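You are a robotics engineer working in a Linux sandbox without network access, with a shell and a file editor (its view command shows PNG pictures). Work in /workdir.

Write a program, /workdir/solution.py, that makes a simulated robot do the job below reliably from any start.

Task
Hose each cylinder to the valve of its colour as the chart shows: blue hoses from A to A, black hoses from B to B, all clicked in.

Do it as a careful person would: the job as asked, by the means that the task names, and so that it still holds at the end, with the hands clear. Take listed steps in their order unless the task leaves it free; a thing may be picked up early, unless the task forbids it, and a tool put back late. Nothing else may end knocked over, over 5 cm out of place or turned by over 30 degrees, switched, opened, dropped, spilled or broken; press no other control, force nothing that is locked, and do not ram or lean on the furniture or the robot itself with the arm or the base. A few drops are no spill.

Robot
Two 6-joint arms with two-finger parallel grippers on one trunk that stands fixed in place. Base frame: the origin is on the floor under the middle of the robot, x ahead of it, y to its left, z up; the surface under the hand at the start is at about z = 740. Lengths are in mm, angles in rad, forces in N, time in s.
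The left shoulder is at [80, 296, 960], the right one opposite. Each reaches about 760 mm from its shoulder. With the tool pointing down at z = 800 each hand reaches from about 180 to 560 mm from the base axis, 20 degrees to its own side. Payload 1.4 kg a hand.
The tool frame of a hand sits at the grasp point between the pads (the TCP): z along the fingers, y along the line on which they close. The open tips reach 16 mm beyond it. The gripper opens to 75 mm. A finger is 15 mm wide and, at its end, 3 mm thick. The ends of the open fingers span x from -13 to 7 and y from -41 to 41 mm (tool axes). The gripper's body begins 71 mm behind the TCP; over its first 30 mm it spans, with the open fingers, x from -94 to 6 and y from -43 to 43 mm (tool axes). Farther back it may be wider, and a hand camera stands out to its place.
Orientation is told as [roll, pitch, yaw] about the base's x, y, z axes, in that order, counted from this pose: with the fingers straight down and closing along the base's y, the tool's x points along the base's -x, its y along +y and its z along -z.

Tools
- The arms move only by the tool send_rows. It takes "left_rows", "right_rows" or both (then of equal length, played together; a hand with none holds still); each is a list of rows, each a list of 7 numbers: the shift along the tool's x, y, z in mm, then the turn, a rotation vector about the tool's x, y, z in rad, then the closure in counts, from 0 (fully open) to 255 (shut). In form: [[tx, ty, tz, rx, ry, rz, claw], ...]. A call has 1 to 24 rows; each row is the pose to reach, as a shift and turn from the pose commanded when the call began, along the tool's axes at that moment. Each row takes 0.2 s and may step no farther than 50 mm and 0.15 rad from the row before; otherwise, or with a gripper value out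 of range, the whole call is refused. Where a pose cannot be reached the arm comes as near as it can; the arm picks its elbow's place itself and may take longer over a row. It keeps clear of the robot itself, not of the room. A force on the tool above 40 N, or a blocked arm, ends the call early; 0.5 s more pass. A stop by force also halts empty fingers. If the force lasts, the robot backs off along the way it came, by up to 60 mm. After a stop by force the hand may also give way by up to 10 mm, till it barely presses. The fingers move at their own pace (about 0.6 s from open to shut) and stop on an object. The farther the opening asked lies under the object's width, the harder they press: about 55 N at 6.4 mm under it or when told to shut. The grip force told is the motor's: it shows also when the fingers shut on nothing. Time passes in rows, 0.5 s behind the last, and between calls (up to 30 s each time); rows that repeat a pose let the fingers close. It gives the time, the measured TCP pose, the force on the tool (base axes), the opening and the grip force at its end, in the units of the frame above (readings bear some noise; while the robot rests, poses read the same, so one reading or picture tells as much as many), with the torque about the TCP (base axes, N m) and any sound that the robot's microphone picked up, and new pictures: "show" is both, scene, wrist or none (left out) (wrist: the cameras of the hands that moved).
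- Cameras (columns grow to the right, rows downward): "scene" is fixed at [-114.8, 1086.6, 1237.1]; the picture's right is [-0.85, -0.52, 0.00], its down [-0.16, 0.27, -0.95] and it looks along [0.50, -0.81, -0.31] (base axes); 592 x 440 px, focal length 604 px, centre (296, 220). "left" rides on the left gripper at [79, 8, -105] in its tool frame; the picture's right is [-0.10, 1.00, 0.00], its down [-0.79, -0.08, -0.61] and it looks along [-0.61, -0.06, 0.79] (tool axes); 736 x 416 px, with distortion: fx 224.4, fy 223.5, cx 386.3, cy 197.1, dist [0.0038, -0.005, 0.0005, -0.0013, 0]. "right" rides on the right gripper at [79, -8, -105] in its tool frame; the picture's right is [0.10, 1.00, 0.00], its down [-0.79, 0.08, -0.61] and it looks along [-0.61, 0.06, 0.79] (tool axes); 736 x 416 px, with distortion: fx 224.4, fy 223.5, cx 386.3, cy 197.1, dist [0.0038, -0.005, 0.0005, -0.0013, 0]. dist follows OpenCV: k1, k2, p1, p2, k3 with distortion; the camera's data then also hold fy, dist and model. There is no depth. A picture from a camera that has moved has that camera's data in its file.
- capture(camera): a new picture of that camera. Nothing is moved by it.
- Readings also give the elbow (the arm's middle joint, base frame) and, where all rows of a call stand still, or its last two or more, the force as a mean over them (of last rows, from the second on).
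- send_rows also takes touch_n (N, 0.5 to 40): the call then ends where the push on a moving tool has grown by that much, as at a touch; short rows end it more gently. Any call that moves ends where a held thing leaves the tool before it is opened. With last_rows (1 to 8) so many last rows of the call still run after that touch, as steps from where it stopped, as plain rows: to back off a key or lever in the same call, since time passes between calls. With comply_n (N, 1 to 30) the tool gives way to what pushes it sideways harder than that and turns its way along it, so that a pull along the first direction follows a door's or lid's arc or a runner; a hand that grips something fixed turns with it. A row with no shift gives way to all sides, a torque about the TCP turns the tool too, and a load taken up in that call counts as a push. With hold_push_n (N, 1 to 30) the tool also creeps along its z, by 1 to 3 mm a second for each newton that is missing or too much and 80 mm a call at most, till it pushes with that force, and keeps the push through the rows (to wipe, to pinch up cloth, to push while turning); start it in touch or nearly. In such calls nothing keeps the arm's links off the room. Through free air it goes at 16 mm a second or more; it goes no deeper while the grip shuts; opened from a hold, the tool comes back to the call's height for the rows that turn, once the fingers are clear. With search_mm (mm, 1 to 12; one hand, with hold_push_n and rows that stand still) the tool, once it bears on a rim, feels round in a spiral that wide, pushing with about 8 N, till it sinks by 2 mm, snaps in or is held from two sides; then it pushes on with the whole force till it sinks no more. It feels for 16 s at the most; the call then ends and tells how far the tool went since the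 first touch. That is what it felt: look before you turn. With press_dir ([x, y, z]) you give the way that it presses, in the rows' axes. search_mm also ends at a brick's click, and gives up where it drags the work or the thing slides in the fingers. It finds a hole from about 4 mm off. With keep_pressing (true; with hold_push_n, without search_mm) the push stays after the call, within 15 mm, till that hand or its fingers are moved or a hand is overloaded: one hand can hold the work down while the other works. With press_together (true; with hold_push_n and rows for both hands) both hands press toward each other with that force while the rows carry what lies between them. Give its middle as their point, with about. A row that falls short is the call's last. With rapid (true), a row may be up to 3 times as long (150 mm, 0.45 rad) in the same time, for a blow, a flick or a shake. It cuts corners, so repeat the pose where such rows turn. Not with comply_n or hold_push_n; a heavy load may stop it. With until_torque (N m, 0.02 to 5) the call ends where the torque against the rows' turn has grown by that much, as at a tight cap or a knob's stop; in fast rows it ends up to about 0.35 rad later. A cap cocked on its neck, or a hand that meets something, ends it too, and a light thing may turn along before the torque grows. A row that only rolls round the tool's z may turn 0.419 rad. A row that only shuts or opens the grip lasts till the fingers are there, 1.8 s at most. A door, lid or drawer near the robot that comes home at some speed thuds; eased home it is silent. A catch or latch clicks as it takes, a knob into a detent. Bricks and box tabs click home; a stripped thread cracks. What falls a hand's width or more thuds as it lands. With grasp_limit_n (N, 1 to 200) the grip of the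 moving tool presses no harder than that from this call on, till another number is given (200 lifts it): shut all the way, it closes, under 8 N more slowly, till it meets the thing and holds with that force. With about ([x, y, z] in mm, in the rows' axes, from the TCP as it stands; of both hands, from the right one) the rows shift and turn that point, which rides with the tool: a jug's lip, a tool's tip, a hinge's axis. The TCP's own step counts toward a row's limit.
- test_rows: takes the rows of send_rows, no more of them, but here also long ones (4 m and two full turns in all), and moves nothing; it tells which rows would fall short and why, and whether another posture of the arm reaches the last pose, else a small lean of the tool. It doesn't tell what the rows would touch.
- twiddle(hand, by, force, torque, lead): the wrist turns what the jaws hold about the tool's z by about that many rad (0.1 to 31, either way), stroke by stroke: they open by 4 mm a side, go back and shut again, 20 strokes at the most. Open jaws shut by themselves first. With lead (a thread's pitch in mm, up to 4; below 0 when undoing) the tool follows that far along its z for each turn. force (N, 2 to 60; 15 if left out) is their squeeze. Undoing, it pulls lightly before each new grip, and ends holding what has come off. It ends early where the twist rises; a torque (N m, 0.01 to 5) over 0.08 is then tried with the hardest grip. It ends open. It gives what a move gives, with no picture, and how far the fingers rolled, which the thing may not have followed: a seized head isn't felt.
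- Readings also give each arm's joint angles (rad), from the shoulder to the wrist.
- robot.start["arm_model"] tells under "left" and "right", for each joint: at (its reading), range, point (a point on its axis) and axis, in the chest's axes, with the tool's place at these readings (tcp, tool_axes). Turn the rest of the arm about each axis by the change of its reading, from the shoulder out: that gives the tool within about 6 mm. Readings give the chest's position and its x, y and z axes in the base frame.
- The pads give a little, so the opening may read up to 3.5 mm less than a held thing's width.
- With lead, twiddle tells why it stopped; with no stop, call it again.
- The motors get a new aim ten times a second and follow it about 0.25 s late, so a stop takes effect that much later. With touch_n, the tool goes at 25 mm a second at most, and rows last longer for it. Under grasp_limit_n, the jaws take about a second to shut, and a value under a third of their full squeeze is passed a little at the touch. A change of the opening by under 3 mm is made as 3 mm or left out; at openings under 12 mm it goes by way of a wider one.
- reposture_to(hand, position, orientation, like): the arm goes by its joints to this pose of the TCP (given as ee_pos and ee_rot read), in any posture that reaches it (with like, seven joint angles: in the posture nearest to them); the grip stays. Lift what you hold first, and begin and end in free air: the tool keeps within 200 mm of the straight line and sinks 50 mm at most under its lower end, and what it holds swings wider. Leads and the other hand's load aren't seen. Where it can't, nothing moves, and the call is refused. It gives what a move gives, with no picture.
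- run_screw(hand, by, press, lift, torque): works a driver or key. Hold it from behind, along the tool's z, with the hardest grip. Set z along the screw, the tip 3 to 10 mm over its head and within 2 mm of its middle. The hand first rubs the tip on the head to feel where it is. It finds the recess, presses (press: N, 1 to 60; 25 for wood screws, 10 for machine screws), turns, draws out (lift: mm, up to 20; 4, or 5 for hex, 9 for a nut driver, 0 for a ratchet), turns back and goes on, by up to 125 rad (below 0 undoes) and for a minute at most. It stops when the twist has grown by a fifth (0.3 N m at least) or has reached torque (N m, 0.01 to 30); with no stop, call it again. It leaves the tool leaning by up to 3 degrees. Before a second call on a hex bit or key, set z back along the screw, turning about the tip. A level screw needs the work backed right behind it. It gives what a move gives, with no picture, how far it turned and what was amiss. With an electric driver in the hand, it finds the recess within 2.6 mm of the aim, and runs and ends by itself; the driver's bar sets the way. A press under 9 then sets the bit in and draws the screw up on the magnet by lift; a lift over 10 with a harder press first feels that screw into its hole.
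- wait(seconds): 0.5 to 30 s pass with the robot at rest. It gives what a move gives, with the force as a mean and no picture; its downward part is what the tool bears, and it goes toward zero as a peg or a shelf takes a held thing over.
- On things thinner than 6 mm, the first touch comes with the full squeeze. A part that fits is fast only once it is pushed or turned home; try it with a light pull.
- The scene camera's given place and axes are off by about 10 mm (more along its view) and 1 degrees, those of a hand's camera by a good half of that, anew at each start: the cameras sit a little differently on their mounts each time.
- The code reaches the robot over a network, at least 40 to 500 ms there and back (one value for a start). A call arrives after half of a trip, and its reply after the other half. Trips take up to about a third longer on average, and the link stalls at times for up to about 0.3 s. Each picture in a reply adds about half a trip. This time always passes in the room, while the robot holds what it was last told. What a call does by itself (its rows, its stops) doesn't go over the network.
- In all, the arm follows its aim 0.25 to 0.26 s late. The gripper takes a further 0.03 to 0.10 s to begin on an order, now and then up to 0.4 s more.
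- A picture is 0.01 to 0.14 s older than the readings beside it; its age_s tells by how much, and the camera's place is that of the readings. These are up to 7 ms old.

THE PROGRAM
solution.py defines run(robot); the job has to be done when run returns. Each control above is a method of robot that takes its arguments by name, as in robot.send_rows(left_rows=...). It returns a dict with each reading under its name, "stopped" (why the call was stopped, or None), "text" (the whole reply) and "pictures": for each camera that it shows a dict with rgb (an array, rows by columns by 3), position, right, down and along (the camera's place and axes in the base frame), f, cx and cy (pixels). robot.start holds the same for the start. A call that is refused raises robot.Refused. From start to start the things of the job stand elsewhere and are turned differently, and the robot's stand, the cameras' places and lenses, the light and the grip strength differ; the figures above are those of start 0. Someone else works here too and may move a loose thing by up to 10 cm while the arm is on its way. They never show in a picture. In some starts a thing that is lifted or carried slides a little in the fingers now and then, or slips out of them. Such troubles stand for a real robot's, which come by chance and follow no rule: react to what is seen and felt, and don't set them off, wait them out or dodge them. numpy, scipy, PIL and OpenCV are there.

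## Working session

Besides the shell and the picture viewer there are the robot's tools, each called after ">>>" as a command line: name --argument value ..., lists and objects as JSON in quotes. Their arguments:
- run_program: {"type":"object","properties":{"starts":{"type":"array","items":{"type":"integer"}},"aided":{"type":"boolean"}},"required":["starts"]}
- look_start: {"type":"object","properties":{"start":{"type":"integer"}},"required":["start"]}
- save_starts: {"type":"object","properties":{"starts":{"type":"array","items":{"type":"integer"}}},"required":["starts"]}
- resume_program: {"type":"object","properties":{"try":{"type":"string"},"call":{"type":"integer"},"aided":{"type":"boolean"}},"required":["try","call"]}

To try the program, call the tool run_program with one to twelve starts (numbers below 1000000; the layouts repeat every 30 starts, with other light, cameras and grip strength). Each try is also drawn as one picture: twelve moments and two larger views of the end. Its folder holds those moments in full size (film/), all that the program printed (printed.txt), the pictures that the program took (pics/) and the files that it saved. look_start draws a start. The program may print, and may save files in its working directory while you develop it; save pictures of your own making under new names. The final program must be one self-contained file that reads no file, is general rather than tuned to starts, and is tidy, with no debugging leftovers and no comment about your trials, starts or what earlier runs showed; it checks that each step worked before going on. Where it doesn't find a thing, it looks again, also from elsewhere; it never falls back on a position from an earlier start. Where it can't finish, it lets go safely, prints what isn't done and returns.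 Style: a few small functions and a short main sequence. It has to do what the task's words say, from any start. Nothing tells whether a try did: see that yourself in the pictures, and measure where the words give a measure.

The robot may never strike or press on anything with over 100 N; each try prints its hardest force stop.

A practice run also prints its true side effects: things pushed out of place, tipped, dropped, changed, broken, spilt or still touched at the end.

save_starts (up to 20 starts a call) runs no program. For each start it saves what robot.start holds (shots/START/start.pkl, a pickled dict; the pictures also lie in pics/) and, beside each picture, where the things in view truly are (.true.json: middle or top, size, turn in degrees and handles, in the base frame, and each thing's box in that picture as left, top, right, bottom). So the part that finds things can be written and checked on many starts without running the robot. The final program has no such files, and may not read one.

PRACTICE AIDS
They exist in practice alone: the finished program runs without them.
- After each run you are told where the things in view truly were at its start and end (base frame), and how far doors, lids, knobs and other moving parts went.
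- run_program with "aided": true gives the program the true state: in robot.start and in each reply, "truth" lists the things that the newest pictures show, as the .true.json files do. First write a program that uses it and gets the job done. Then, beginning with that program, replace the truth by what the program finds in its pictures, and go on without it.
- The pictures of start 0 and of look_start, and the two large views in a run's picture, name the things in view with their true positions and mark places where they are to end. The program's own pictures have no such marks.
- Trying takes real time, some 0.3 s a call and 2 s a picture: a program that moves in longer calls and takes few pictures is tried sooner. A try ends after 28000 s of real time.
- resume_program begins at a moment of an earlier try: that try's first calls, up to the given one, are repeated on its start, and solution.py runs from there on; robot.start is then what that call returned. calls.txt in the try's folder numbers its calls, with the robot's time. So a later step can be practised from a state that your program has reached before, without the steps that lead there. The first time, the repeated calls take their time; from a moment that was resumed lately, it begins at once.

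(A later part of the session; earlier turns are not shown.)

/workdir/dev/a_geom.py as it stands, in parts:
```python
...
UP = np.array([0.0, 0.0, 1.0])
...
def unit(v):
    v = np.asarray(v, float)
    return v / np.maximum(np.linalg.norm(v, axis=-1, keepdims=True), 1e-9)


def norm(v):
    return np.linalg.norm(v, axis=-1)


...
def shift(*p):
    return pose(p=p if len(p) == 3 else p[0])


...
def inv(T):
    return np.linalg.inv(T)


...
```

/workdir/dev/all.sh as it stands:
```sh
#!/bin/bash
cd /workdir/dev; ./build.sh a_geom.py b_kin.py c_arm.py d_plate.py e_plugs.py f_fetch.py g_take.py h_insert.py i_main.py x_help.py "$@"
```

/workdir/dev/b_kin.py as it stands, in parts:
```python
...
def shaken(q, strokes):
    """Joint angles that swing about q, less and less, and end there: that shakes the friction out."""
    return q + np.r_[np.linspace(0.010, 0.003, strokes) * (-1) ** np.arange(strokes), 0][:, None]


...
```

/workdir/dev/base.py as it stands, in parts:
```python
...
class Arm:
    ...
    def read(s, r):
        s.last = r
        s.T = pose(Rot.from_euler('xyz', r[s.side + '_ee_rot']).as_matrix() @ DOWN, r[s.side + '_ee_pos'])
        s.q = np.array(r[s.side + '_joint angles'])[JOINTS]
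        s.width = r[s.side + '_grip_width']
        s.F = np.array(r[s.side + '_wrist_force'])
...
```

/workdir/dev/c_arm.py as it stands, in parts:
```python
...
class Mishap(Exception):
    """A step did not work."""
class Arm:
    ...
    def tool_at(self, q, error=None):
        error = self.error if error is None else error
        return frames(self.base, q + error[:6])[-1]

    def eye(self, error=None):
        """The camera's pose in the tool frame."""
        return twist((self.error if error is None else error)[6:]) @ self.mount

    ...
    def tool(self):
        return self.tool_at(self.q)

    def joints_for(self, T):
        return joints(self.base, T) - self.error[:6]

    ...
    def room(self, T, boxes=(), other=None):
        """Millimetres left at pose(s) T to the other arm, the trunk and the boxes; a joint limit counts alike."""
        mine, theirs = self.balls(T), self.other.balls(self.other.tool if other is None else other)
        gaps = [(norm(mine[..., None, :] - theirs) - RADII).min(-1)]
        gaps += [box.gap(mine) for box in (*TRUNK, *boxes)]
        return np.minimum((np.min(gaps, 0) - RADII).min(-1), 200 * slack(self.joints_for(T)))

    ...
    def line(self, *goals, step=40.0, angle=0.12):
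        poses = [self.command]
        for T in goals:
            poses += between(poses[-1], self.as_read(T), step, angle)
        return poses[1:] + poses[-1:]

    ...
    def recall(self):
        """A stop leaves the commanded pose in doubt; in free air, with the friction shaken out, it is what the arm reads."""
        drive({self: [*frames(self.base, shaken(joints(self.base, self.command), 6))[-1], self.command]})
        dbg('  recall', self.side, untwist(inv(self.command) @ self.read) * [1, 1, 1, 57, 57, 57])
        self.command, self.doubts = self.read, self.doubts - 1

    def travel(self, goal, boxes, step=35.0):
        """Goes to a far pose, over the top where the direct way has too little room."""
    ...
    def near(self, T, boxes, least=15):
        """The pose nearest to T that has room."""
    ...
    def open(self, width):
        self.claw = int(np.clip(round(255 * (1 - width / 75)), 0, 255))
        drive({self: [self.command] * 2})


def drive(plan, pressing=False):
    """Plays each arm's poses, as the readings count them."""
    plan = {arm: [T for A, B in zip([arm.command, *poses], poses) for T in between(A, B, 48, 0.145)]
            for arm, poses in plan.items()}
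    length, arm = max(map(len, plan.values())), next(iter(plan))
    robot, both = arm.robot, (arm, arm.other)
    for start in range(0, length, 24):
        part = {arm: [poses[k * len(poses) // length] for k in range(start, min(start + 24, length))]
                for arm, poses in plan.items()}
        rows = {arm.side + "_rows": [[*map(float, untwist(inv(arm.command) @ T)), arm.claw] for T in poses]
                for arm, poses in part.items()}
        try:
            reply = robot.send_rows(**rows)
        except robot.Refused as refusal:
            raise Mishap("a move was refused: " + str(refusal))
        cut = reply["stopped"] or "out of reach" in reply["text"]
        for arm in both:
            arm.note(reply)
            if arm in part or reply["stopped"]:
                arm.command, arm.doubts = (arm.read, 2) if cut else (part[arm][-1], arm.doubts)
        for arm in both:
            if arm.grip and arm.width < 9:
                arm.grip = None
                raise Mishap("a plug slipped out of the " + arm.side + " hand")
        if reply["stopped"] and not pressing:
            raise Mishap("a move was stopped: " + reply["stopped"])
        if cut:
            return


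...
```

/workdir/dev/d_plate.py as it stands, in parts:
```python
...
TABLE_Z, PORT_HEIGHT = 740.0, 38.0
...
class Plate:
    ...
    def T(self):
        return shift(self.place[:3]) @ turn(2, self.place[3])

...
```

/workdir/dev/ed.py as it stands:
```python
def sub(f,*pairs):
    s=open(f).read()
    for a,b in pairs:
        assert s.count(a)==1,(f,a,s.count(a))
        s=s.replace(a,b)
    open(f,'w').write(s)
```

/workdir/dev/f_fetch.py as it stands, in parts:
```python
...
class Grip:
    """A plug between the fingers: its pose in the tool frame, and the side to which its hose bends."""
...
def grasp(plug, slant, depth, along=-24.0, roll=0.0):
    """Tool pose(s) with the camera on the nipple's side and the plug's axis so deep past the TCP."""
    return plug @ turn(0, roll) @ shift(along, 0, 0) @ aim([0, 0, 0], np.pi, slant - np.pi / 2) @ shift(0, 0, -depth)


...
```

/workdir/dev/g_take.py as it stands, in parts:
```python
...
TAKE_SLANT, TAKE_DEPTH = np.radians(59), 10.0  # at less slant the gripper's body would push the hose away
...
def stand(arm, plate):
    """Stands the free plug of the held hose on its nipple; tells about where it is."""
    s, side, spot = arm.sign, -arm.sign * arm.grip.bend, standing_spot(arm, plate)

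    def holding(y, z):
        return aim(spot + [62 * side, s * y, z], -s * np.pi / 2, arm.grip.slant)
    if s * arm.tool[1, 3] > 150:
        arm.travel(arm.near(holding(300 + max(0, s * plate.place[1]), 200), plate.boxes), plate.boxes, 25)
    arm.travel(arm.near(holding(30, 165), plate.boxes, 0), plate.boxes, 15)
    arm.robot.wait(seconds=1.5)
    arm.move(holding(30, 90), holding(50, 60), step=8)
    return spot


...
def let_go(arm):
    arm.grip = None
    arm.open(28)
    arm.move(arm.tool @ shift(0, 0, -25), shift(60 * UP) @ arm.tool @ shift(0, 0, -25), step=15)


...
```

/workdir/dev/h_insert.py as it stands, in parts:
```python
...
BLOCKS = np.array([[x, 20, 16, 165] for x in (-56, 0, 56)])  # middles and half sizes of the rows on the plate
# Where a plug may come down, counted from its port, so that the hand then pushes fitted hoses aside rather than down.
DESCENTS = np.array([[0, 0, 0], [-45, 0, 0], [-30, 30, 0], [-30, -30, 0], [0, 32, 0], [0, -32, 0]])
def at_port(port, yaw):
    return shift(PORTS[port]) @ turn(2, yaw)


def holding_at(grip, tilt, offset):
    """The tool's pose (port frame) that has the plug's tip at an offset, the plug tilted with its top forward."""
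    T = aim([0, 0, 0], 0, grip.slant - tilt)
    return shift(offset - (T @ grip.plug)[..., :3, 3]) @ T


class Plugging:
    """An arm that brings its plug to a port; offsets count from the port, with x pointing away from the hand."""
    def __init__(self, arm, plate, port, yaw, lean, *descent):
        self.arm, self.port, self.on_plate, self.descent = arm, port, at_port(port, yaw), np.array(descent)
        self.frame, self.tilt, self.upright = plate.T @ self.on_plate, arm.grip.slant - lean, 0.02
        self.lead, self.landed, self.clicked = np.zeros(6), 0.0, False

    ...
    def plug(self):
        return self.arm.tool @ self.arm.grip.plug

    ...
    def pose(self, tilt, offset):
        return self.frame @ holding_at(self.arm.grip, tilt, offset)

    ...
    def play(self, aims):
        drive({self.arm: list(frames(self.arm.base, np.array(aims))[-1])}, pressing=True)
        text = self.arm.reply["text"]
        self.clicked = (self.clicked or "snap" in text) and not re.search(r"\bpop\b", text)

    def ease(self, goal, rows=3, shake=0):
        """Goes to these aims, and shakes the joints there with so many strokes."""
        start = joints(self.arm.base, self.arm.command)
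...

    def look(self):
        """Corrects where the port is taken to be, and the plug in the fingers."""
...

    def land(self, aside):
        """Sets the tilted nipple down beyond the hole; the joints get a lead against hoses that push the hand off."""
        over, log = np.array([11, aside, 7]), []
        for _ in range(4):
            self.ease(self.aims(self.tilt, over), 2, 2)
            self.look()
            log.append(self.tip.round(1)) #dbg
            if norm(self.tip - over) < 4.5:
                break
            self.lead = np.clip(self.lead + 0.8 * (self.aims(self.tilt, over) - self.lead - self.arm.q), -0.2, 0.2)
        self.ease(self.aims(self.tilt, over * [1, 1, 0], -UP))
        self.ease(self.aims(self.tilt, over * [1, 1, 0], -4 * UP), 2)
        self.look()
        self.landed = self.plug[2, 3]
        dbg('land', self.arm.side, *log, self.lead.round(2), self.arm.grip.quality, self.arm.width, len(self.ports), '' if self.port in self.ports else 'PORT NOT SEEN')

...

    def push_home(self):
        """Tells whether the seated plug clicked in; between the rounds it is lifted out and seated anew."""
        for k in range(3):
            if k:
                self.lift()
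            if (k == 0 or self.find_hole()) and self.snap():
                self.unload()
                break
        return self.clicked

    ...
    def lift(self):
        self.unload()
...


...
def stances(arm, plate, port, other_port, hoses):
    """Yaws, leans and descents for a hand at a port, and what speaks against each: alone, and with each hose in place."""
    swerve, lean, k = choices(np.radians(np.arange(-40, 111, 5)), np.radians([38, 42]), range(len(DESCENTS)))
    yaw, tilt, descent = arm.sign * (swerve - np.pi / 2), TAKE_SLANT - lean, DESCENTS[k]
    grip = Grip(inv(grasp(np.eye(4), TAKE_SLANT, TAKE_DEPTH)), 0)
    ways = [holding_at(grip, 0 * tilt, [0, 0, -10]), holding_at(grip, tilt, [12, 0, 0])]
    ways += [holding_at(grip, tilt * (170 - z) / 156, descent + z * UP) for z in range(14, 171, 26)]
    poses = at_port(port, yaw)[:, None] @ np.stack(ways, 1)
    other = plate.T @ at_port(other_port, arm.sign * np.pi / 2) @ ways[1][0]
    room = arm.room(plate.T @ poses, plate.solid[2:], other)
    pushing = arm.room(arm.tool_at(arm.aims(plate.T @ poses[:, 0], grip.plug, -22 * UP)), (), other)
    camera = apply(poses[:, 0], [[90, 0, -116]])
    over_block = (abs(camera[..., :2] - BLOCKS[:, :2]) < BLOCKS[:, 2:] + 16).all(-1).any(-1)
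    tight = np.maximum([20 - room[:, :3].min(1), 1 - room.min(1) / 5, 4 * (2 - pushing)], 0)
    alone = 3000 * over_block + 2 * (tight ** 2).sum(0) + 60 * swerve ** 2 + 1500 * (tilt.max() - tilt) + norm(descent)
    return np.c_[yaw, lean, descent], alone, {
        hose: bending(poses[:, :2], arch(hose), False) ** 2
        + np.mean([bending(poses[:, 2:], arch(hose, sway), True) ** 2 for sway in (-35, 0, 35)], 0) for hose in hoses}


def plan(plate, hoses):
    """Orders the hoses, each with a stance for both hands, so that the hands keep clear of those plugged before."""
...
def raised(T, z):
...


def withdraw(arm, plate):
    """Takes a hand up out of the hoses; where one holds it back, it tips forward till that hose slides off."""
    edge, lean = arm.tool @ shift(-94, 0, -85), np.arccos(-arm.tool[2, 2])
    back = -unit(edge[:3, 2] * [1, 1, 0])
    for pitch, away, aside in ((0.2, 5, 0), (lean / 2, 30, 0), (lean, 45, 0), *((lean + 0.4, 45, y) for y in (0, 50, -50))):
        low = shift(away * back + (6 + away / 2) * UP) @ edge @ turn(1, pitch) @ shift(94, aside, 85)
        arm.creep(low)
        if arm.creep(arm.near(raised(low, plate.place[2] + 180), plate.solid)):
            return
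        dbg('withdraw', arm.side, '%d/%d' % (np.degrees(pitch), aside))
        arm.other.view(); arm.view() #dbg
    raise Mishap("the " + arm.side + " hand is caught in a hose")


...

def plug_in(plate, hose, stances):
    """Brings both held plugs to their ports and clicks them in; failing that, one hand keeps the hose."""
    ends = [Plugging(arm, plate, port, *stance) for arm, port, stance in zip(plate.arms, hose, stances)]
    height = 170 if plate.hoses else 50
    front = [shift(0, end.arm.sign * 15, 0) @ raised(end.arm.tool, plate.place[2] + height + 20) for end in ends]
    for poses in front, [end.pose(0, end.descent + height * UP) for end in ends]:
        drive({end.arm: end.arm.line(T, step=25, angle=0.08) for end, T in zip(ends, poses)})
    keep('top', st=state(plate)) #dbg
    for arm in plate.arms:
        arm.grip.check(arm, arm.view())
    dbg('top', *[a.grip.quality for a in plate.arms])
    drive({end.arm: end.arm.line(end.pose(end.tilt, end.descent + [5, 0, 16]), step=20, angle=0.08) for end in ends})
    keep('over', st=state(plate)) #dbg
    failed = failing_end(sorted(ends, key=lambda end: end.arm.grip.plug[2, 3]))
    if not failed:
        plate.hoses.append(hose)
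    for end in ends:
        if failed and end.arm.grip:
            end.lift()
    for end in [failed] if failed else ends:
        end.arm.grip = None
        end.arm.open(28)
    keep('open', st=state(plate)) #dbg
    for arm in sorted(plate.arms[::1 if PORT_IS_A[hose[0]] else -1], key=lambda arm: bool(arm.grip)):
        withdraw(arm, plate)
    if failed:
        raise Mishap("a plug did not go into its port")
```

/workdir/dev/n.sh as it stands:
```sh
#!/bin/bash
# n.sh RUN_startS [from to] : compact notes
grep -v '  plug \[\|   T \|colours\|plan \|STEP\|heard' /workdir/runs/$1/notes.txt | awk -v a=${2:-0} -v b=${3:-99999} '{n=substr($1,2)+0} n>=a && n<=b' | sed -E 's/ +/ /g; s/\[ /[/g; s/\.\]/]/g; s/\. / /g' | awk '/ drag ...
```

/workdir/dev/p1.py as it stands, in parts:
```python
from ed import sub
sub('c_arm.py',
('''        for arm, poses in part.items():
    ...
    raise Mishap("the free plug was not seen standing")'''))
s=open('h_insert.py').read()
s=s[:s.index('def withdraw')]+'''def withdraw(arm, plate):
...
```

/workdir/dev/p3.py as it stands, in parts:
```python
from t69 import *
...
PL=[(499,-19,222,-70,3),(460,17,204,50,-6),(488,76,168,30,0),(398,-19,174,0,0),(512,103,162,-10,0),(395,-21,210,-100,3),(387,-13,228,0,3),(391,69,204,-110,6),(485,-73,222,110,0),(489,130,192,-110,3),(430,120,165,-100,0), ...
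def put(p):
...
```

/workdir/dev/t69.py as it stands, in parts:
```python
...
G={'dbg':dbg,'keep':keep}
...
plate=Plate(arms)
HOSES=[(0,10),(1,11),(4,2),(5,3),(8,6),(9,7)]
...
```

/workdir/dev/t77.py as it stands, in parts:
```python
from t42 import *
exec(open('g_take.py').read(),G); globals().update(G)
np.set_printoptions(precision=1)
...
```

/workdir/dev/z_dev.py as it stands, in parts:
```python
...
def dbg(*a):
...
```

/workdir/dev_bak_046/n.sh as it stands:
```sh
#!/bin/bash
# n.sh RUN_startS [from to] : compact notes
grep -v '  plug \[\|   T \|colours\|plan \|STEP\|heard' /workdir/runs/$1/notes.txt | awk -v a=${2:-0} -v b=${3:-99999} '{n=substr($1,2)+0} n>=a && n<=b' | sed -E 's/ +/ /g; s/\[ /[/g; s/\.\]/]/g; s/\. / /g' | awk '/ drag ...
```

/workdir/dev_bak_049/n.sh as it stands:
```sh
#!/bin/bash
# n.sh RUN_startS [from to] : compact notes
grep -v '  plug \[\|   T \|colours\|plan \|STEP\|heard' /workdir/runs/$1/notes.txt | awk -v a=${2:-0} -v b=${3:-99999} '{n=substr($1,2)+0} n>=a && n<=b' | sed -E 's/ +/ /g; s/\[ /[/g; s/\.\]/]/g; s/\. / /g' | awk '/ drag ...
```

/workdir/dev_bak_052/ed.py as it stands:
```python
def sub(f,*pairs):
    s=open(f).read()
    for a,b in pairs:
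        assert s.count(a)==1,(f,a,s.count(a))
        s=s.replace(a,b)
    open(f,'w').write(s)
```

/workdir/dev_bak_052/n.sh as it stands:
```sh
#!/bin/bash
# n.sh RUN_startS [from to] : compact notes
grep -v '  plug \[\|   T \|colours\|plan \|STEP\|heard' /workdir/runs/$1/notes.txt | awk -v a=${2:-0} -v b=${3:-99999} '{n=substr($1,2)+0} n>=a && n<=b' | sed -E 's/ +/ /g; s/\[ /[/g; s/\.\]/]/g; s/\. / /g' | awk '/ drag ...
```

```bash
cd /workdir/dev; cp -r /workdir/dev /workdir/dev_bak_052b 2>/dev/null; python3 - <<'E'
from ed import sub
sub('h_insert.py',("""    tight = np.maximum([20 - room[:, :3].min(1), 1 - room.min(1) / 5, 4 * (2 - pushing)], 0)
""","""    stretched = STRAIGHT_ELBOW - arm.joints_for(plate.T @ poses[:, :3])[..., 2].min(1)
    tight = np.maximum([20 - room[:, :3].min(1), 1 - room.min(1) / 5, 4 * (2 - pushing), 70 * stretched], 0)
"""),("# Where a plug may come down","STRAIGHT_ELBOW = -1.02  # beyond this the arm neither yields nor feels well\n# Where a plug may come down"))
E
cat > p4.py <<'E'
from p3 import *
import t69
for p in PL+[(500,-45,200,0,0),(505,135,165,0,0)]:
    put(p)
    for se in (-9,-1.02):
        G['STRAIGHT_ELBOW']=se; G['dbg']=lambda *a:o.append(' '.join(a[1:])); o=[]; P=plan(plate,HOSES)
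        grip=Grip(inv(grasp(np.eye(4), TAKE_SLANT, TAKE_DEPTH)), 0)
        el=[(arm.joints_for(plate.T@at_port(port,s[0])@holding_at(grip,TAKE_SLANT-s[1],[12,0,0]))[2],port) for h,S in P for arm,port,s in zip(arms,h,S)]
        if se==-9: first=o[0]; e0=min(el)
        elif o[0]!=first: print(p[:3],'\n  ',first,np.round(e0,2),'\n  ',o[0],np.round(min(el),2))
E
python3 p4.py
```

```text
(499, -19, 222) 
   9,7 0@-90/0@90 | 8,6 11@-65/294@55[-30,30] | 5,3 112@-80[-30,-30]/0@90 | 0,10 0@-90/305@80[0,-32] | 1,11 223@-35[-30,-30]/1@80 | 4,2 86@-55[-30,30]/318@35[-30,30] | [-1.05  9.  ] 
   9,7 0@-85/0@90 | 8,6 11@-65/294@55[-30,30] | 5,3 112@-80[-30,-30]/0@90 | 0,10 0@-90/325@80[-30,-30] | 1,11 223@-35[-30,-30]/1@80 | 4,2 86@-55[-30,30]/318@35[-30,30] | [-0.94  9.  ]
(488, 76, 168) 
   9,7 0@-90/0@90 | 8,6 11@-65/294@55[-30,30] | 5,3 112@-80[-30,-30]/0@90 | 0,10 0@-90/411@80*[-30,-30] | 1,11 223@-35[-30,-30]/1@80 | 4,2 86@-55[-30,30]/318@35[-30,30] | [-1.08 10.  ] 
   9,7 0@-90/0@90 | 8,6 11@-65/294@55[-30,30] | 5,3 112@-80[-30,-30]/0@90 | 0,10 0@-90/511@80*[-30,-30] | 1,11 223@-35[-30,-30]/1@80 | 4,2 86@-55[-30,30]/318@35[-30,30] | [-1.08 10.  ]
(512, 103, 162) 
   0,10 0@-90/194@20* | 9,7 43@-65[0,32]/0@90 | 8,6 11@-65/309@55[-30,30] | 5,3 632@-85*[-45,0]/0@90 | 1,11 223@-35[-30,-30]/1@80 | 4,2 86@-55[-30,30]/318@35[-30,30] | [-1.21 10.  ] 
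   0,10 0@-90/561@20* | 9,7 43@-65[0,32]/0@90 | 8,6 11@-65/309@55[-30,30] | 5,3 632@-85*[-45,0]/0@90 | 1,11 223@-35[-30,-30]/7@70 | 4,2 86@-55[-30,30]/318@35[-30,30] | [-1.21 10.  ]
(485, -73, 222) 
   9,7 0@-90/0@90 | 8,6 11@-65/294@55[-30,30] | 5,3 112@-80[-30,-30]/0@90 | 0,10 0@-90/305@80[0,-32] | 1,11 223@-35[-30,-30]/1@80 | 4,2 86@-55[-30,30]/318@35[-30,30] | [-1.13  9.  ] 
   9,7 0@-85/0@90 | 8,6 11@-65/294@55[-30,30] | 5,3 112@-80[-30,-30]/0@90 | 0,10 0@-90/305@80[0,-32] | 1,11 223@-35[-30,-30]/1@80 | 4,2 86@-55[-30,30]/318@35[-30,30] | [-1.01  9.  ]
(489, 130, 192) 
   0,10 0@-85/194@20* | 9,7 43@-65[0,32]/0@90 | 8,6 11@-65/309@55[-30,30] | 1,11 223@-35[-30,-30]/1@80 | 5,3 632@-85*[-45,0]/0@90 | 4,2 86@-55[-30,30]/318@35[-30,30] | [-1.23 10.  ] 
   0,10 0@-85/636@20* | 9,7 43@-65[0,32]/0@90 | 8,6 11@-65/309@55[-30,30] | 1,11 223@-35[-30,-30]/1@80 | 5,3 632@-85*[-45,0]/0@90 | 4,2 86@-55[-30,30]/318@35[-30,30] | [-1.23 10.  ]
(430, 120, 165) 
   9,7 0@-90/0@90 | 8,6 11@-65/294@55[-30,30] | 5,3 112@-80[-30,-30]/0@90 | 0,10 0@-85/305@80[0,-32] | 1,11 429@-55[-30,-30]/1@80 | 4,2 86@-55[-30,30]/355@55[-30,30] | [-0.92 10.  ] 
   9,7 0@-90/0@90 | 8,6 11@-65/294@55[-30,30] | 5,3 112@-80[-30,-30]/0@90 | 0,10 0@-85/325@80[-30,-30] | 1,11 429@-55[-30,-30]/1@80 | 4,2 86@-55[-30,30]/355@55[-30,30] | [-0.92 10.  ]
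(500, -45, 200) 
   9,7 0@-90/0@90 | 8,6 11@-65/294@55[-30,30] | 5,3 112@-80[-30,-30]/0@90 | 0,10 0@-90/305@80[0,-32] | 1,11 223@-35[-30,-30]/1@80 | 4,2 86@-55[-30,30]/318@35[-30,30] | [-1.21  9.  ] 
   9,7 1@-80/0@90 | 8,6 11@-65/294@55[-30,30] | 5,3 112@-80[-30,-30]/0@90 | 0,10 0@-90/325@80[-30,-30] | 1,11 223@-35[-30,-30]/1@80 | 4,2 86@-55[-30,30]/318@35[-30,30] | [-0.96  9.  ]
(505, 135, 165) 
   0,10 0@-85/6055@40* | 9,7 43@-65[0,32]/0@90 | 8,6 11@-65/309@55[-30,30] | 5,3 634@-85*[-45,0]/0@90 | 1,11 223@-35[-30,-30]/1@80 | 4,2 86@-55[-30,30]/318@35[-30,30] | [-1.59 10.  ] 
   0,10 0@-85/9230@40* | 9,7 43@-65[0,32]/0@90 | 8,6 11@-65/309@55[-30,30] | 1,11 223@-35[-30,-30]/11@65 | 5,3 634@-85*[-45,0]/0@90 | 4,2 86@-55[-30,30]/318@35[-30,30] | [-1.59 10.  ]
```

```bash
cd /workdir/dev; cat > t87.py <<'E'
import glob,re,sys,numpy as np
for d in sorted(glob.glob('/workdir/runs/%s_*'%sys.argv[1])):
    o=[]
    for l in open(d+'/notes.txt'):
        if '] land ' in l:
            v=[np.array(x.split(),float) for x in re.findall(r'\[([-\d. ]+)\]',l)]
            lead=[x for x in v if len(x)==6][0]
            if abs(lead).max()>0.035: o.append('%s:%s'%(l.split()[0][1:],lead.tolist()))
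    print(d[-3:],*o[:4])
E
python3 t87.py 052;  python3 t87.py 049; W=260 ./n.sh 052_start113 85 135 | head -30
```

```text
102 673:[-0.02, -0.01, 0.0, -0.02, -0.04, 0.0]
105
109
113 92:[0.0, 0.13, -0.2, 0.14, 0.0, 0.0] 132:[-0.03, 0.2, -0.2, 0.2, 0.06, 0.02] 168:[-0.02, 0.2, -0.2, 0.2, 0.2, -0.04] 261:[0.0, 0.04, -0.08, 0.04, 0.0, -0.0]
t68
t71
t74
t81 90:[-0.01, 0.01, -0.04, 0.01, -0.01, -0.0]
t92
t95 519:[-0.0, 0.02, -0.05, 0.01, -0.0, -0.01]
t96
t99
102
105
109
113
t68
t71
t74
t81
t92
t95
t96
t99
[88 162s] >> stopped in row 6 (left hand): the force on the tool passed its limit at 40 N (the readings are from after the stop); the commanded pose is now the measured one
[90 165s] >> stopped in row 8 (left hand): the force on the tool passed its limit at 40 N (the readings are from after the stop); the commanded pose is now the measured one
[91 167s] >> stopped in row 8 (left hand): the force on the tool passed its limit at 40 N (the readings are from after the stop); the commanded pose is now the measured one
[92 167s] land left [7.7 -6.1 1.9] [8.3 -8.6 4 ] [11.9 -3.7 6.8] [0 0.13 -0.2 0.14 0 0 ] q0.60[-1.3 0.7] 13.5 7 
[93 169s] >> stopped in row 7 (left hand): the force on the tool passed its limit at 40 N (the readings are from after the stop); the commanded pose is now the measured one
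[95 172s] >> stopped in row 8 (left hand): the force on the tool passed its limit at 40 N (the readings are from after the stop); the commanded pose is now the measured one
[98 173s] drag left 59 hole -4.0 [5.8 -4.2 3.2] ..1.. 3.0:[-6.2 -9.8 -8.7]? 3.0:[-13.1 5.2 -7.2]? side 0.0 upright 6.9
[103 179s] land right [12.4 -2.4 8.3] [0 0 0 0 0 0] q0.70[0.5 -2.5] 13.6 4 
[112 188s] drag right 56 hole 0.6 [9.6 -0.1 -1.1] ..2.. 3.5:[1.6 0.5 -1.3] 4.0:[1.5 0.5 -1.4] side -0.3 upright 5.4
[113 190s] pulse left 1.1 25 [-13.1 5.7 -7.4] [-16.2 -4.4 -13.2] sunk 13.1 False
[115 195s] pulse left -2.0 26 [-15.1 -6.1 -14 ] [-14.4 -7.1 -14.8] sunk 14.6 False
[117 200s] pulse left -5.2 27 [-14.1 -7.1 -14.5] [-14.3 -6.6 -14 ] sunk 13.9 False
[119 204s] pulse left -8.3 28 [-13.7 -6.7 -14.8] [-14 -7 -14.2] sunk 14.1 False
[124 216s] >> stopped in row 7 (left hand): the force on the tool passed its limit at 40 N (the readings are from after the stop); the commanded pose is now the measured one
[126 218s] >> stopped in row 7 (left hand): the force on the tool passed its limit at 40 N (the readings are from after the stop); the commanded pose is now the measured one
[128 220s] >> stopped in row 7 (left hand): the force on the tool passed its limit at 40 N (the readings are from after the stop); the commanded pose is now the measured one
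[130 223s] >> stopped in row 8 (left hand): the force on the tool passed its limit at 40 N (the readings are from after the stop); the commanded pose is now the measured one
[131 224s] >> stopped in row 5 (left hand): the force on the tool passed its limit at 40 N (the readings are from after the stop); the commanded pose is now the measured one
[132 224s] land left [3.3 1.2 16 ] [6.7 -3.4 10.8] [9 -3.8 12 ] [5.2 -11.8 0.1] [-0.03 0.2 -0.2 0.2 0.06 0.02] q0.49[-2 0.9] 12.0 6 
[135 228s] >> stopped in row 3 (left hand): the force on the tool passed its limit at 40 N (the readings are from after the stop); the commanded pose is now the measured one
```

```bash
cd /workdir/dev; python3 - <<'E'
from ed import sub
sub('b_kin.py',("""    return q + np.r_[np.linspace(0.010, 0.003, strokes) * (-1) ** np.arange(strokes), 0][:, None]
""","""    swings = np.linspace(0.010, 0.003, strokes) * (-1) ** np.arange(strokes)
    return q + np.r_[swings, 0][:, None] * np.clip((q[2] + np.pi / 2) / 0.6, 0.3, 1)
"""),("that shakes the friction out.","that shakes the friction out.\n\n    A straight arm would read the swings as a great force, so it swings less."))
s=open('h_insert.py').read()
a=s.index("    def land(self, aside):"); b=s.index("    def push_home(self):")
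s=s[:a]+'''    def land(self, aside, press):
        """Sets the tilted nipple down beyond the hole; the joints get a lead against hoses that push the hand off."""
        over = np.array([11, aside, 7])
        log = [] #dbg
        for _ in range(4):
            self.ease(self.aims(self.tilt, over), 2, 2)
            self.look()
            log.append(self.tip.round(1)) #dbg
            if norm(self.tip - over) < 4.5:
                break
            if not self.arm.reply["stopped"]:
                self.lead = np.clip(self.lead + 0.8 * (self.aims(self.tilt, over) - self.lead - self.arm.q), -0.08, 0.08)
        self.ease(self.aims(self.tilt, over * [1, 1, 0], -UP))
        self.ease(self.aims(self.tilt, over * [1, 1, 0], -press * UP), 2)
        self.look()
        self.landed = self.plug[2, 3]
        dbg('land', self.arm.side, *log, self.lead.round(2), self.arm.grip.quality, self.arm.width, len(self.ports), '' if self.port in self.ports else 'PORT NOT SEEN')

    def seat(self, aside, press):
        """Draws the nipple back over the port till it drops in, and rights it there; tells whether it sank."""
        self.land(aside, press)
        top, least, sideways, stalls = self.tip[2], 2 + press / 4, 0.0, 0
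        pull, hole = least, np.clip(-2.4 * (top + 0.85), -5, 3)  # the landing's height tells the error along the line of sight
        log = ['hole %.1f' % hole, str(self.tip.round(1))] #dbg
        for _ in range(22):
            last = self.tip
            way = unit([-max(last[0] - hole, 3), 1.2 * (aside - last[1]), 0])
            self.ease(self.aims(self.tilt, last + 1.5 * way, pull * way + [0, sideways, -press]), 1)
            self.look()
            left, moved = self.tip[0] - hole, (self.tip - last) @ way
            log.append('%.1f:%s%s' % (pull, self.tip.round(1), '' if self.port in self.ports else '?')) #dbg
            stalls = stalls + 1 if moved < 0.5 else 0
            pull += 0.5 * (moved < 1.5)
            sideways += 0.25 * np.clip(aside - self.tip[1], -2, 2) * (moved < 1.5)
            dipped = stalls and left < 4.5 and self.tip[2] < top - 0.7
            if dipped or stalls > 1 and left < 2.5 and pull > least + 1.2 or left < -7 or pull > 10:
                break
        if -7 < left < 5:
            self.ease(self.aims(self.tilt, self.tip - UP, pull / 2 * way - 9 * UP), 1)
            self.ease(self.aims(self.upright, self.tip - 2 * UP, -9 * UP), 5, 4)
        dbg('drag', self.arm.side, round(np.degrees(self.arm.grip.slant)), *log, 'press %.1f side %.1f upright %.1f' % (press, sideways, self.sunk))
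        return self.sunk > 2.5 and norm(self.tip[:2] - [hole, 0]) < 7

    def find_hole(self):
        for aside, press in ((0, 6), (0, 8), (1.2, 7), (-1.2, 7), (0, 4)):
            if self.seat(aside, press):
                return True
            self.lift()
        return False

    def pulse(self, tilt, peak):
        """Pushes the seated plug, as hard as the arm's aims have room for."""
        pushes = np.array([12, 16, 19, 22, peak - 1, peak, 20, 14, 8])
        aims = np.array([self.aims(tilt, self.tip - 2 * UP, -push * UP) for push in pushes])
        self.play(aims[(self.arm.room(self.arm.tool_at(aims)) > -2) | (pushes < 15)])
        self.peak = pushes[self.arm.room(self.arm.tool_at(aims)) > -2].max(initial=0) #dbg

    def snap(self):
        """Pushes till it clicks; the plug latches only when quite upright, so the tilt follows the way that it sinks."""
        depths, step = {}, 0
        while len(depths) < 7 and not self.clicked and (len(depths) < 2 or max(depths.values()) > 4):
            tilt = self.upright + 0.055 * step
            if depths:
                self.ease(self.aims(tilt, self.tip - UP, -8 * UP), 2, 2)
            tip = self.tip #dbg
            self.pulse(tilt, min(25 + len(depths), 28))
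            depths[step] = self.sunk
            dbg('pulse', self.arm.side, round(np.degrees(tilt), 1), self.peak, tip.round(1), self.tip.round(1), 'sunk %.1f' % self.sunk, self.clicked)
            low, high = min(depths), max(depths)
            step = low - 1 if low > -3 and (depths[low] > depths[high] - 0.2 or high > 3) else high + 1
        self.upright = np.clip(self.upright + 0.03 * max(depths, key=depths.get, default=0), -0.05, 0.09)
        return self.clicked

'''+s[b:]
open('h_insert.py','w').write(s)
sub('h_insert.py',("lean, 0.02\n","lean, 0.01\n"),
("np.radians([38, 42])","np.radians([38, 42, 46])"),
("1500 * (tilt.max() - tilt)","100 * ((tilt.max() - tilt) / 0.07) ** 3"),
("""    edge, lean = arm.tool @ shift(-94, 0, -85)""","""    if arm.doubts:
        arm.recall()
    edge, lean = arm.tool @ shift(-94, 0, -85)"""),
("""failing that, one hand keeps the hose.\"\"\"
    ends = [Plugging(arm, plate, port, *stance) for arm, port, stance in zip(plate.arms, hose, stances)]
""","""failing that, one hand has the hose in front again.\"\"\"
    ends = [Plugging(arm, plate, port, *stance) for arm, port, stance in zip(plate.arms, hose, stances)]
"""),
("""    for poses in front, [end.pose(0, end.descent + height * UP) for end in ends]:
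        drive({end.arm: end.arm.line(T, step=25, angle=0.08) for end, T in zip(ends, poses)})
""","""    carry(plate.arms, front)
    carry(plate.arms, [end.pose(0, end.descent + height * UP) for end in ends])
"""),
("""    drive({end.arm: end.arm.line(end.pose(end.tilt, end.descent + [5, 0, 16]), step=20, angle=0.08) for end in ends})
""","""    carry(plate.arms, [end.pose(end.tilt, end.descent + [5, 0, 16]) for end in ends], 20)
"""),
("""            end.lift()
    for end in [failed] if failed else ends:
        end.arm.grip = None
        end.arm.open(28)
""","""            end.lift()
        else:
            end.arm.grip = None
            end.arm.open(28)
"""),
("""    if failed:
        raise Mishap("a plug did""","""    if failed:
        carry(plate.arms, [raised(T, plate.place[2] + 210) for T in front])
        let_go(failed.arm)
        raise Mishap("a plug did"""),
("def plug_in(plate","""def carry(arms, poses, step=25):
    drive({arm: arm.line(T, step=step, angle=0.08) for arm, T in zip(arms, poses)})


def plug_in(plate"""))
sub('c_arm.py',("(arm.read, 2) if cut","(arm.read, 3) if cut"))
sub('g_take.py',("""    if s * arm.tool[1, 3] > 150:
        arm.travel(arm.near(holding(300 + max(0, s * plate.place[1]), 200), plate.boxes), plate.boxes, 25)
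""","""    height = max(arm.tool[2, 3] - TABLE_Z, 200)
    if s * arm.tool[1, 3] > 150:
        arm.travel(arm.near(holding(300 + max(0, s * plate.place[1]), height), plate.boxes), plate.boxes, 25)
    if height > 250:
        arm.travel(arm.near(holding(30, height), plate.boxes, 0), plate.boxes, 25)
"""))
E
ls /workdir/runs/052_start81 /workdir/runs/052_start81/film; cat t25.py
```

```text
/workdir/runs/052_start81:
calls.txt
film
film.png
log.pkl
notes.txt
pics
printed.txt
solution.py

/workdir/runs/052_start81/film:
00_0s.png
01_51s.png
02_110s.png
03_182s.png
04_285s.png
05_453s.png
06_624s.png
07_814s.png
08_1012s.png
09_1248s.png
10_1540s.png
11_1888s.png
from view import *
import os
if os.path.exists("/workdir/v/m.png"): os.remove("/workdir/v/m.png")
ims=[]
for a in sys.argv[2:]:
    s,ns=a.split(':')
    S={r['n']:(c,p,r) for c,p,r in shots(sys.argv[1]+'_start'+s)}
    for n in map(int,ns.split(',')):
        n=max(k for k in S if k<=n); c,p,r=S[n]; im=bgr(p); cv2.putText(im,'%s:%d %s'%(s,n,c),(5,15),0,0.5,(0,255,255),1); ims.append(im)
        print(s,n,[(np.array(t['centre'],int).tolist(),t.get('tilt')) for t in r.get('truth',[]) if 'plug' in t['name'] and (abs(t['centre'][1])<150 or t['centre'][2]>750)])
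mont(ims,'/workdir/v/m.png',2)
```

```bash
cd /workdir/dev; python3 - <<'E'
import cv2,numpy as np,glob
F=sorted(glob.glob('/workdir/runs/052_start81/film/*.png'))
ims=[cv2.imread(F[i]) for i in (0,7,9,11)]; print(ims[0].shape)
cv2.imwrite('/workdir/v/m.png',np.vstack([np.hstack(ims[:2]),np.hstack(ims[2:])]))
E
```

```text
(400, 640, 3)
```

View /workdir/v/m.png

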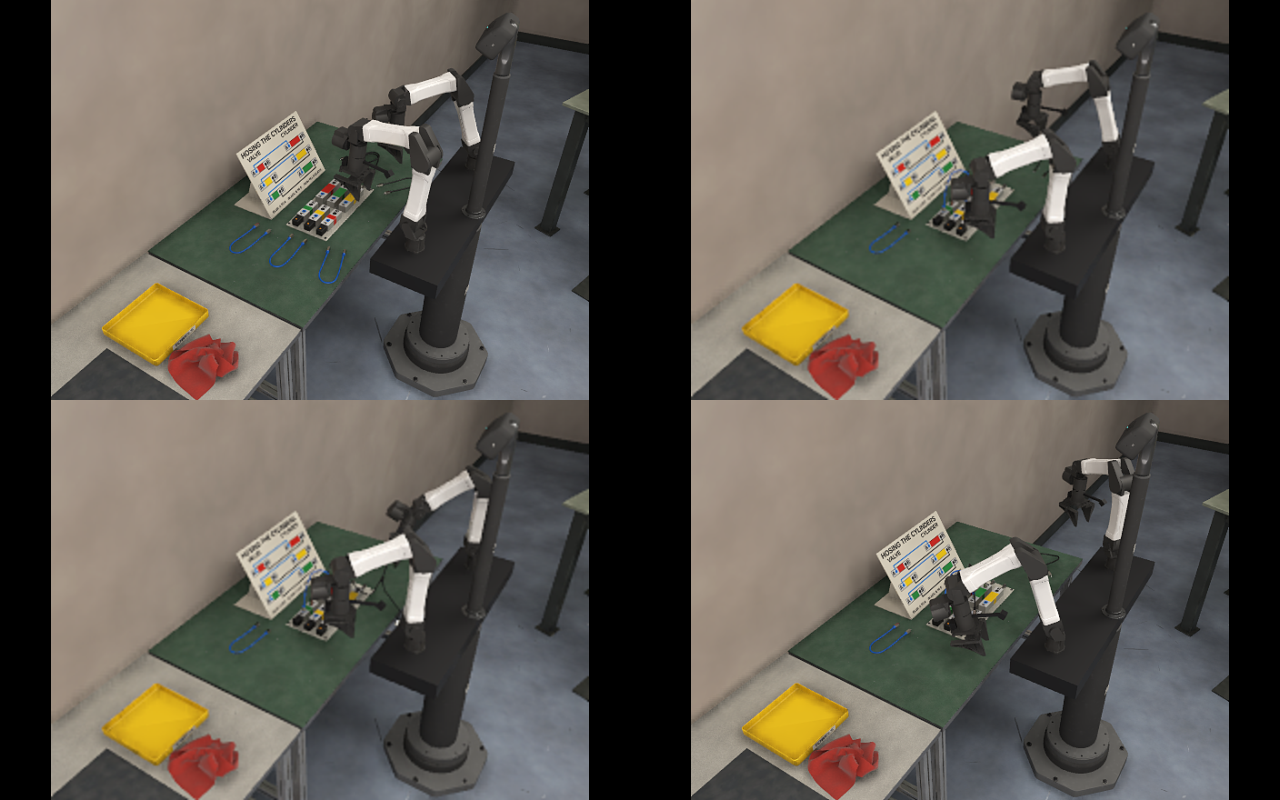

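```bash
cd /workdir/dev; python3 t25.py 052 81:121,437,462,483,507,902 | cut -c1-300
```

```text
81 120 [([445, 239, 795], 19), ([557, 105, 792], 2), ([346, -85, 746], 90)]
81 436 [([445, 244, 788], 3), ([556, 106, 788], 4), ([556, 244, 788], 3), ([500, 105, 787], 2), ([556, 192, 787], 3)]
81 462 [([445, 244, 788], 3), ([556, 106, 788], 4), ([556, 244, 788], 3), ([500, 105, 787], 2), ([500, 11, 788], 4), ([556, 192, 787], 3)]
81 483 [([445, 244, 788], 3), ([556, 106, 788], 4), ([556, 244, 788], 3), ([500, 105, 787], 2), ([500, 11, 788], 4), ([556, 192, 787], 3), ([411, -131, 746], 90)]
81 507 [([445, 244, 788], 3), ([556, 106, 788], 4), ([500, 105, 787], 2), ([500, 11, 788], 4), ([372, -21, 794], 1), ([396, -15, 755], 42), ([497, -107, 749], 72), ([531, -88, 750], 69)]
81 901 [([445, 244, 788], 3), ([556, 106, 788], 4), ([556, 244, 788], 3), ([500, 105, 787], 2), ([500, 11, 788], 4), ([556, 192, 787], 3)]
```

View /workdir/v/m.png

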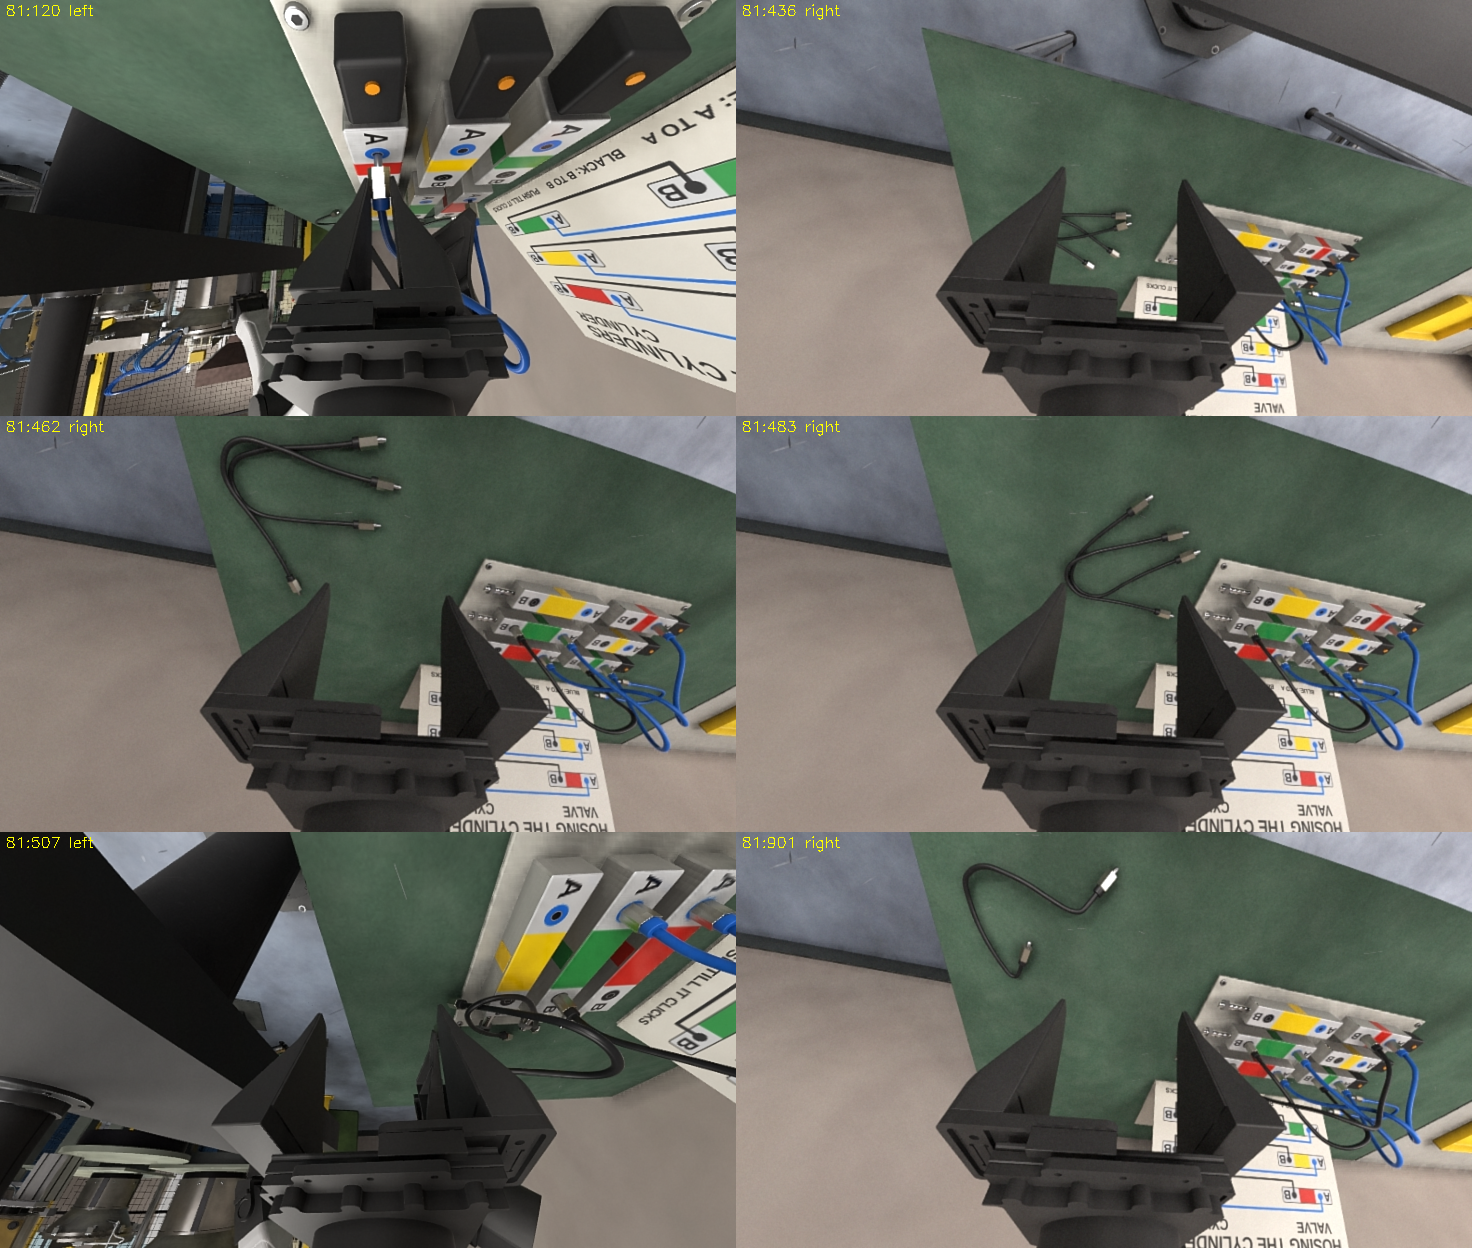

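```bash
cd /workdir/dev; grep "pinch\|pick \|  plug" /workdir/runs/052_start81/notes.txt | awk '{n=substr($1,2)+0} n>150 && n<450' | sed -E 's/ +/ /g; s/\[ /[/g; s/\.\]/]/g; s/\. / /g' | grep -v "\[\(2[89]\|3\)[0-9]* .*plug" | cut -c1-120; python3 t25.py 052 81:159,162,180,185,438,441 >/dev/null
```

```text
[159 280s] plug [354 -88 747] 54 clutter 25 seen 1.00 alone 0.96 turn 180 True room -129
[159 280s] plug [456 -196 747] 101 clutter 221 seen 0.31 alone 0.27 turn 15 False X room 97
[159 280s] plug [583 -191 747] 56 clutter 10 seen 0.47 alone 0.56 turn -41 False X room -37
[159 280s] plug [403 -125 747] 54 clutter 27 seen 1.00 alone 0.93 turn -170 True room -92
[159 280s] plug [638 -240 747] 52 clutter 0 seen 0.27 alone 0.56 turn -26 False X room -31
[159 280s] plug [475 -191 747] 124 clutter 148 seen 0.73 alone 0.73 turn 72 False X room -122
[161 284s] plug [587 -192 747] 55 clutter 16 seen 0.42 alone 0.82 turn -21 False X room -41
[161 284s] plug [477 -191 747] 124 clutter 86 seen 0.40 alone 0.33 turn -5 False X room -123
[161 284s] plug [355 -89 747] 55 clutter 47 seen 1.00 alone 0.78 turn 175 True X room -124
[161 284s] plug [405 -125 747] 54 clutter 30 seen 1.00 alone 0.80 turn -175 True X room -90
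[161 284s] plug [458 -196 747] 101 clutter 138 seen 0.44 alone 0.24 turn 41 False X room 92
[161 284s] plug [642 -240 747] 52 clutter 0 seen 0.71 alone 0.47 turn -129 False X room -35
[163 289s] plug [591 -193 747] 54 clutter 15 seen 1.00 alone 0.84 turn 170 True X room -43
[163 289s] plug [647 -241 747] 51 clutter 3 seen 0.96 alone 0.84 turn -129 True X room -37
[163 289s] plug [480 -192 747] 124 clutter 2 seen 1.00 alone 0.80 turn -191 True X room -130
[163 289s] plug [461 -197 747] 102 clutter 46 seen 0.98 alone 0.87 turn 134 True X room 88
[171 303s] pinch right [272 -260 756] [-2.6 -2 -0.8] 4.4 [0.6 -1 2.3] to [381 -447 766]
[182 328s] plug [456 -195 747] 101 clutter 199 seen 0.33 alone 0.18 turn 41 False X room 95
[182 328s] plug [583 -189 747] 56 clutter 1 seen 0.80 alone 0.38 turn -196 True X room -37
[182 328s] plug [452 -273 747] 77 clutter 158 seen 0.84 alone 0.84 turn -165 False X room 120
[182 328s] plug [639 -237 747] 52 clutter 0 seen 0.51 alone 0.53 turn -26 False X room -33
[182 328s] plug [476 -190 747] 124 clutter 135 seen 0.73 alone 0.73 turn 72 False X room -115
[182 328s] plug [360 -253 747] 86 clutter 0 seen 0.89 alone 0.87 turn 165 True X room 134
[184 333s] plug [587 -192 747] 55 clutter 32 seen 0.87 alone 0.76 turn 26 False X room -39
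[184 333s] plug [477 -191 747] 124 clutter 102 seen 0.40 alone 0.49 turn -15 False X room -121
[184 333s] plug [458 -197 747] 101 clutter 141 seen 0.47 alone 0.20 turn 41 False X room 93
[184 333s] plug [642 -240 747] 52 clutter 0 seen 0.73 alone 0.38 turn -129 False X room -34
[184 333s] plug [454 -276 747] 77 clutter 0 seen 1.00 alone 1.00 turn -165 True room 119
[184 333s] plug [361 -254 747] 86 clutter 1 seen 1.00 alone 1.00 turn 160 True room 135
[192 350s] pick right [360 -252 747] clutter 1 0 miss [-0.3 -0 -3.9] 13.6 [-0.1 -0.1 0.7]
[312 553s] pinch left [531 517 756] [0.7 0.6 1.4] 4.6 [0.2 -0.1 -0.4] to [376 432 766]
[331 592s] pick left [290 262 747] clutter 0 0 miss [-1 0.2 -3.9] 13.6 [-1.2 -1 -0.2]
[436 760s] plug [457 -195 747] 101 clutter 204 seen 0.29 alone 0.27 turn 15 False X room 94
[436 760s] plug [585 -190 747] 55 clutter 3 seen 0.47 alone 0.56 turn -36 False X room -42
[436 760s] plug [641 -238 747] 51 clutter 0 seen 0.24 alone 0.53 turn -5 False X room -36
[436 760s] plug [476 -190 747] 125 clutter 140 seen 0.40 alone 0.31 turn -5 False X room -126
[438 765s] plug [587 -192 747] 55 clutter 8 seen 0.42 alone 0.82 turn -41 False X room -41
[438 765s] plug [477 -191 747] 124 clutter 83 seen 0.40 alone 0.29 turn 0 False X room -122
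[438 765s] plug [458 -197 747] 101 clutter 132 seen 0.49 alone 0.27 turn 36 False X room 93
[438 765s] plug [642 -240 747] 52 clutter 0 seen 0.73 alone 0.47 turn -134 False X room -34
[440 769s] plug [591 -193 747] 54 clutter 20 seen 1.00 alone 0.84 turn 170 True X room -42
[440 769s] plug [480 -191 747] 124 clutter 3 seen 1.00 alone 0.82 turn -196 True X room -130
[440 769s] plug [647 -241 747] 51 clutter 0 seen 0.98 alone 0.87 turn -129 True X room -36
[440 769s] plug [461 -196 747] 102 clutter 45 seen 0.98 alone 0.89 turn 124 True X room 88
[449 785s] pinch right [543 -368 756] [0.8 0 -0.3] 5.1 [3.1 -0.2 1.1] to [368 -448 766]
```

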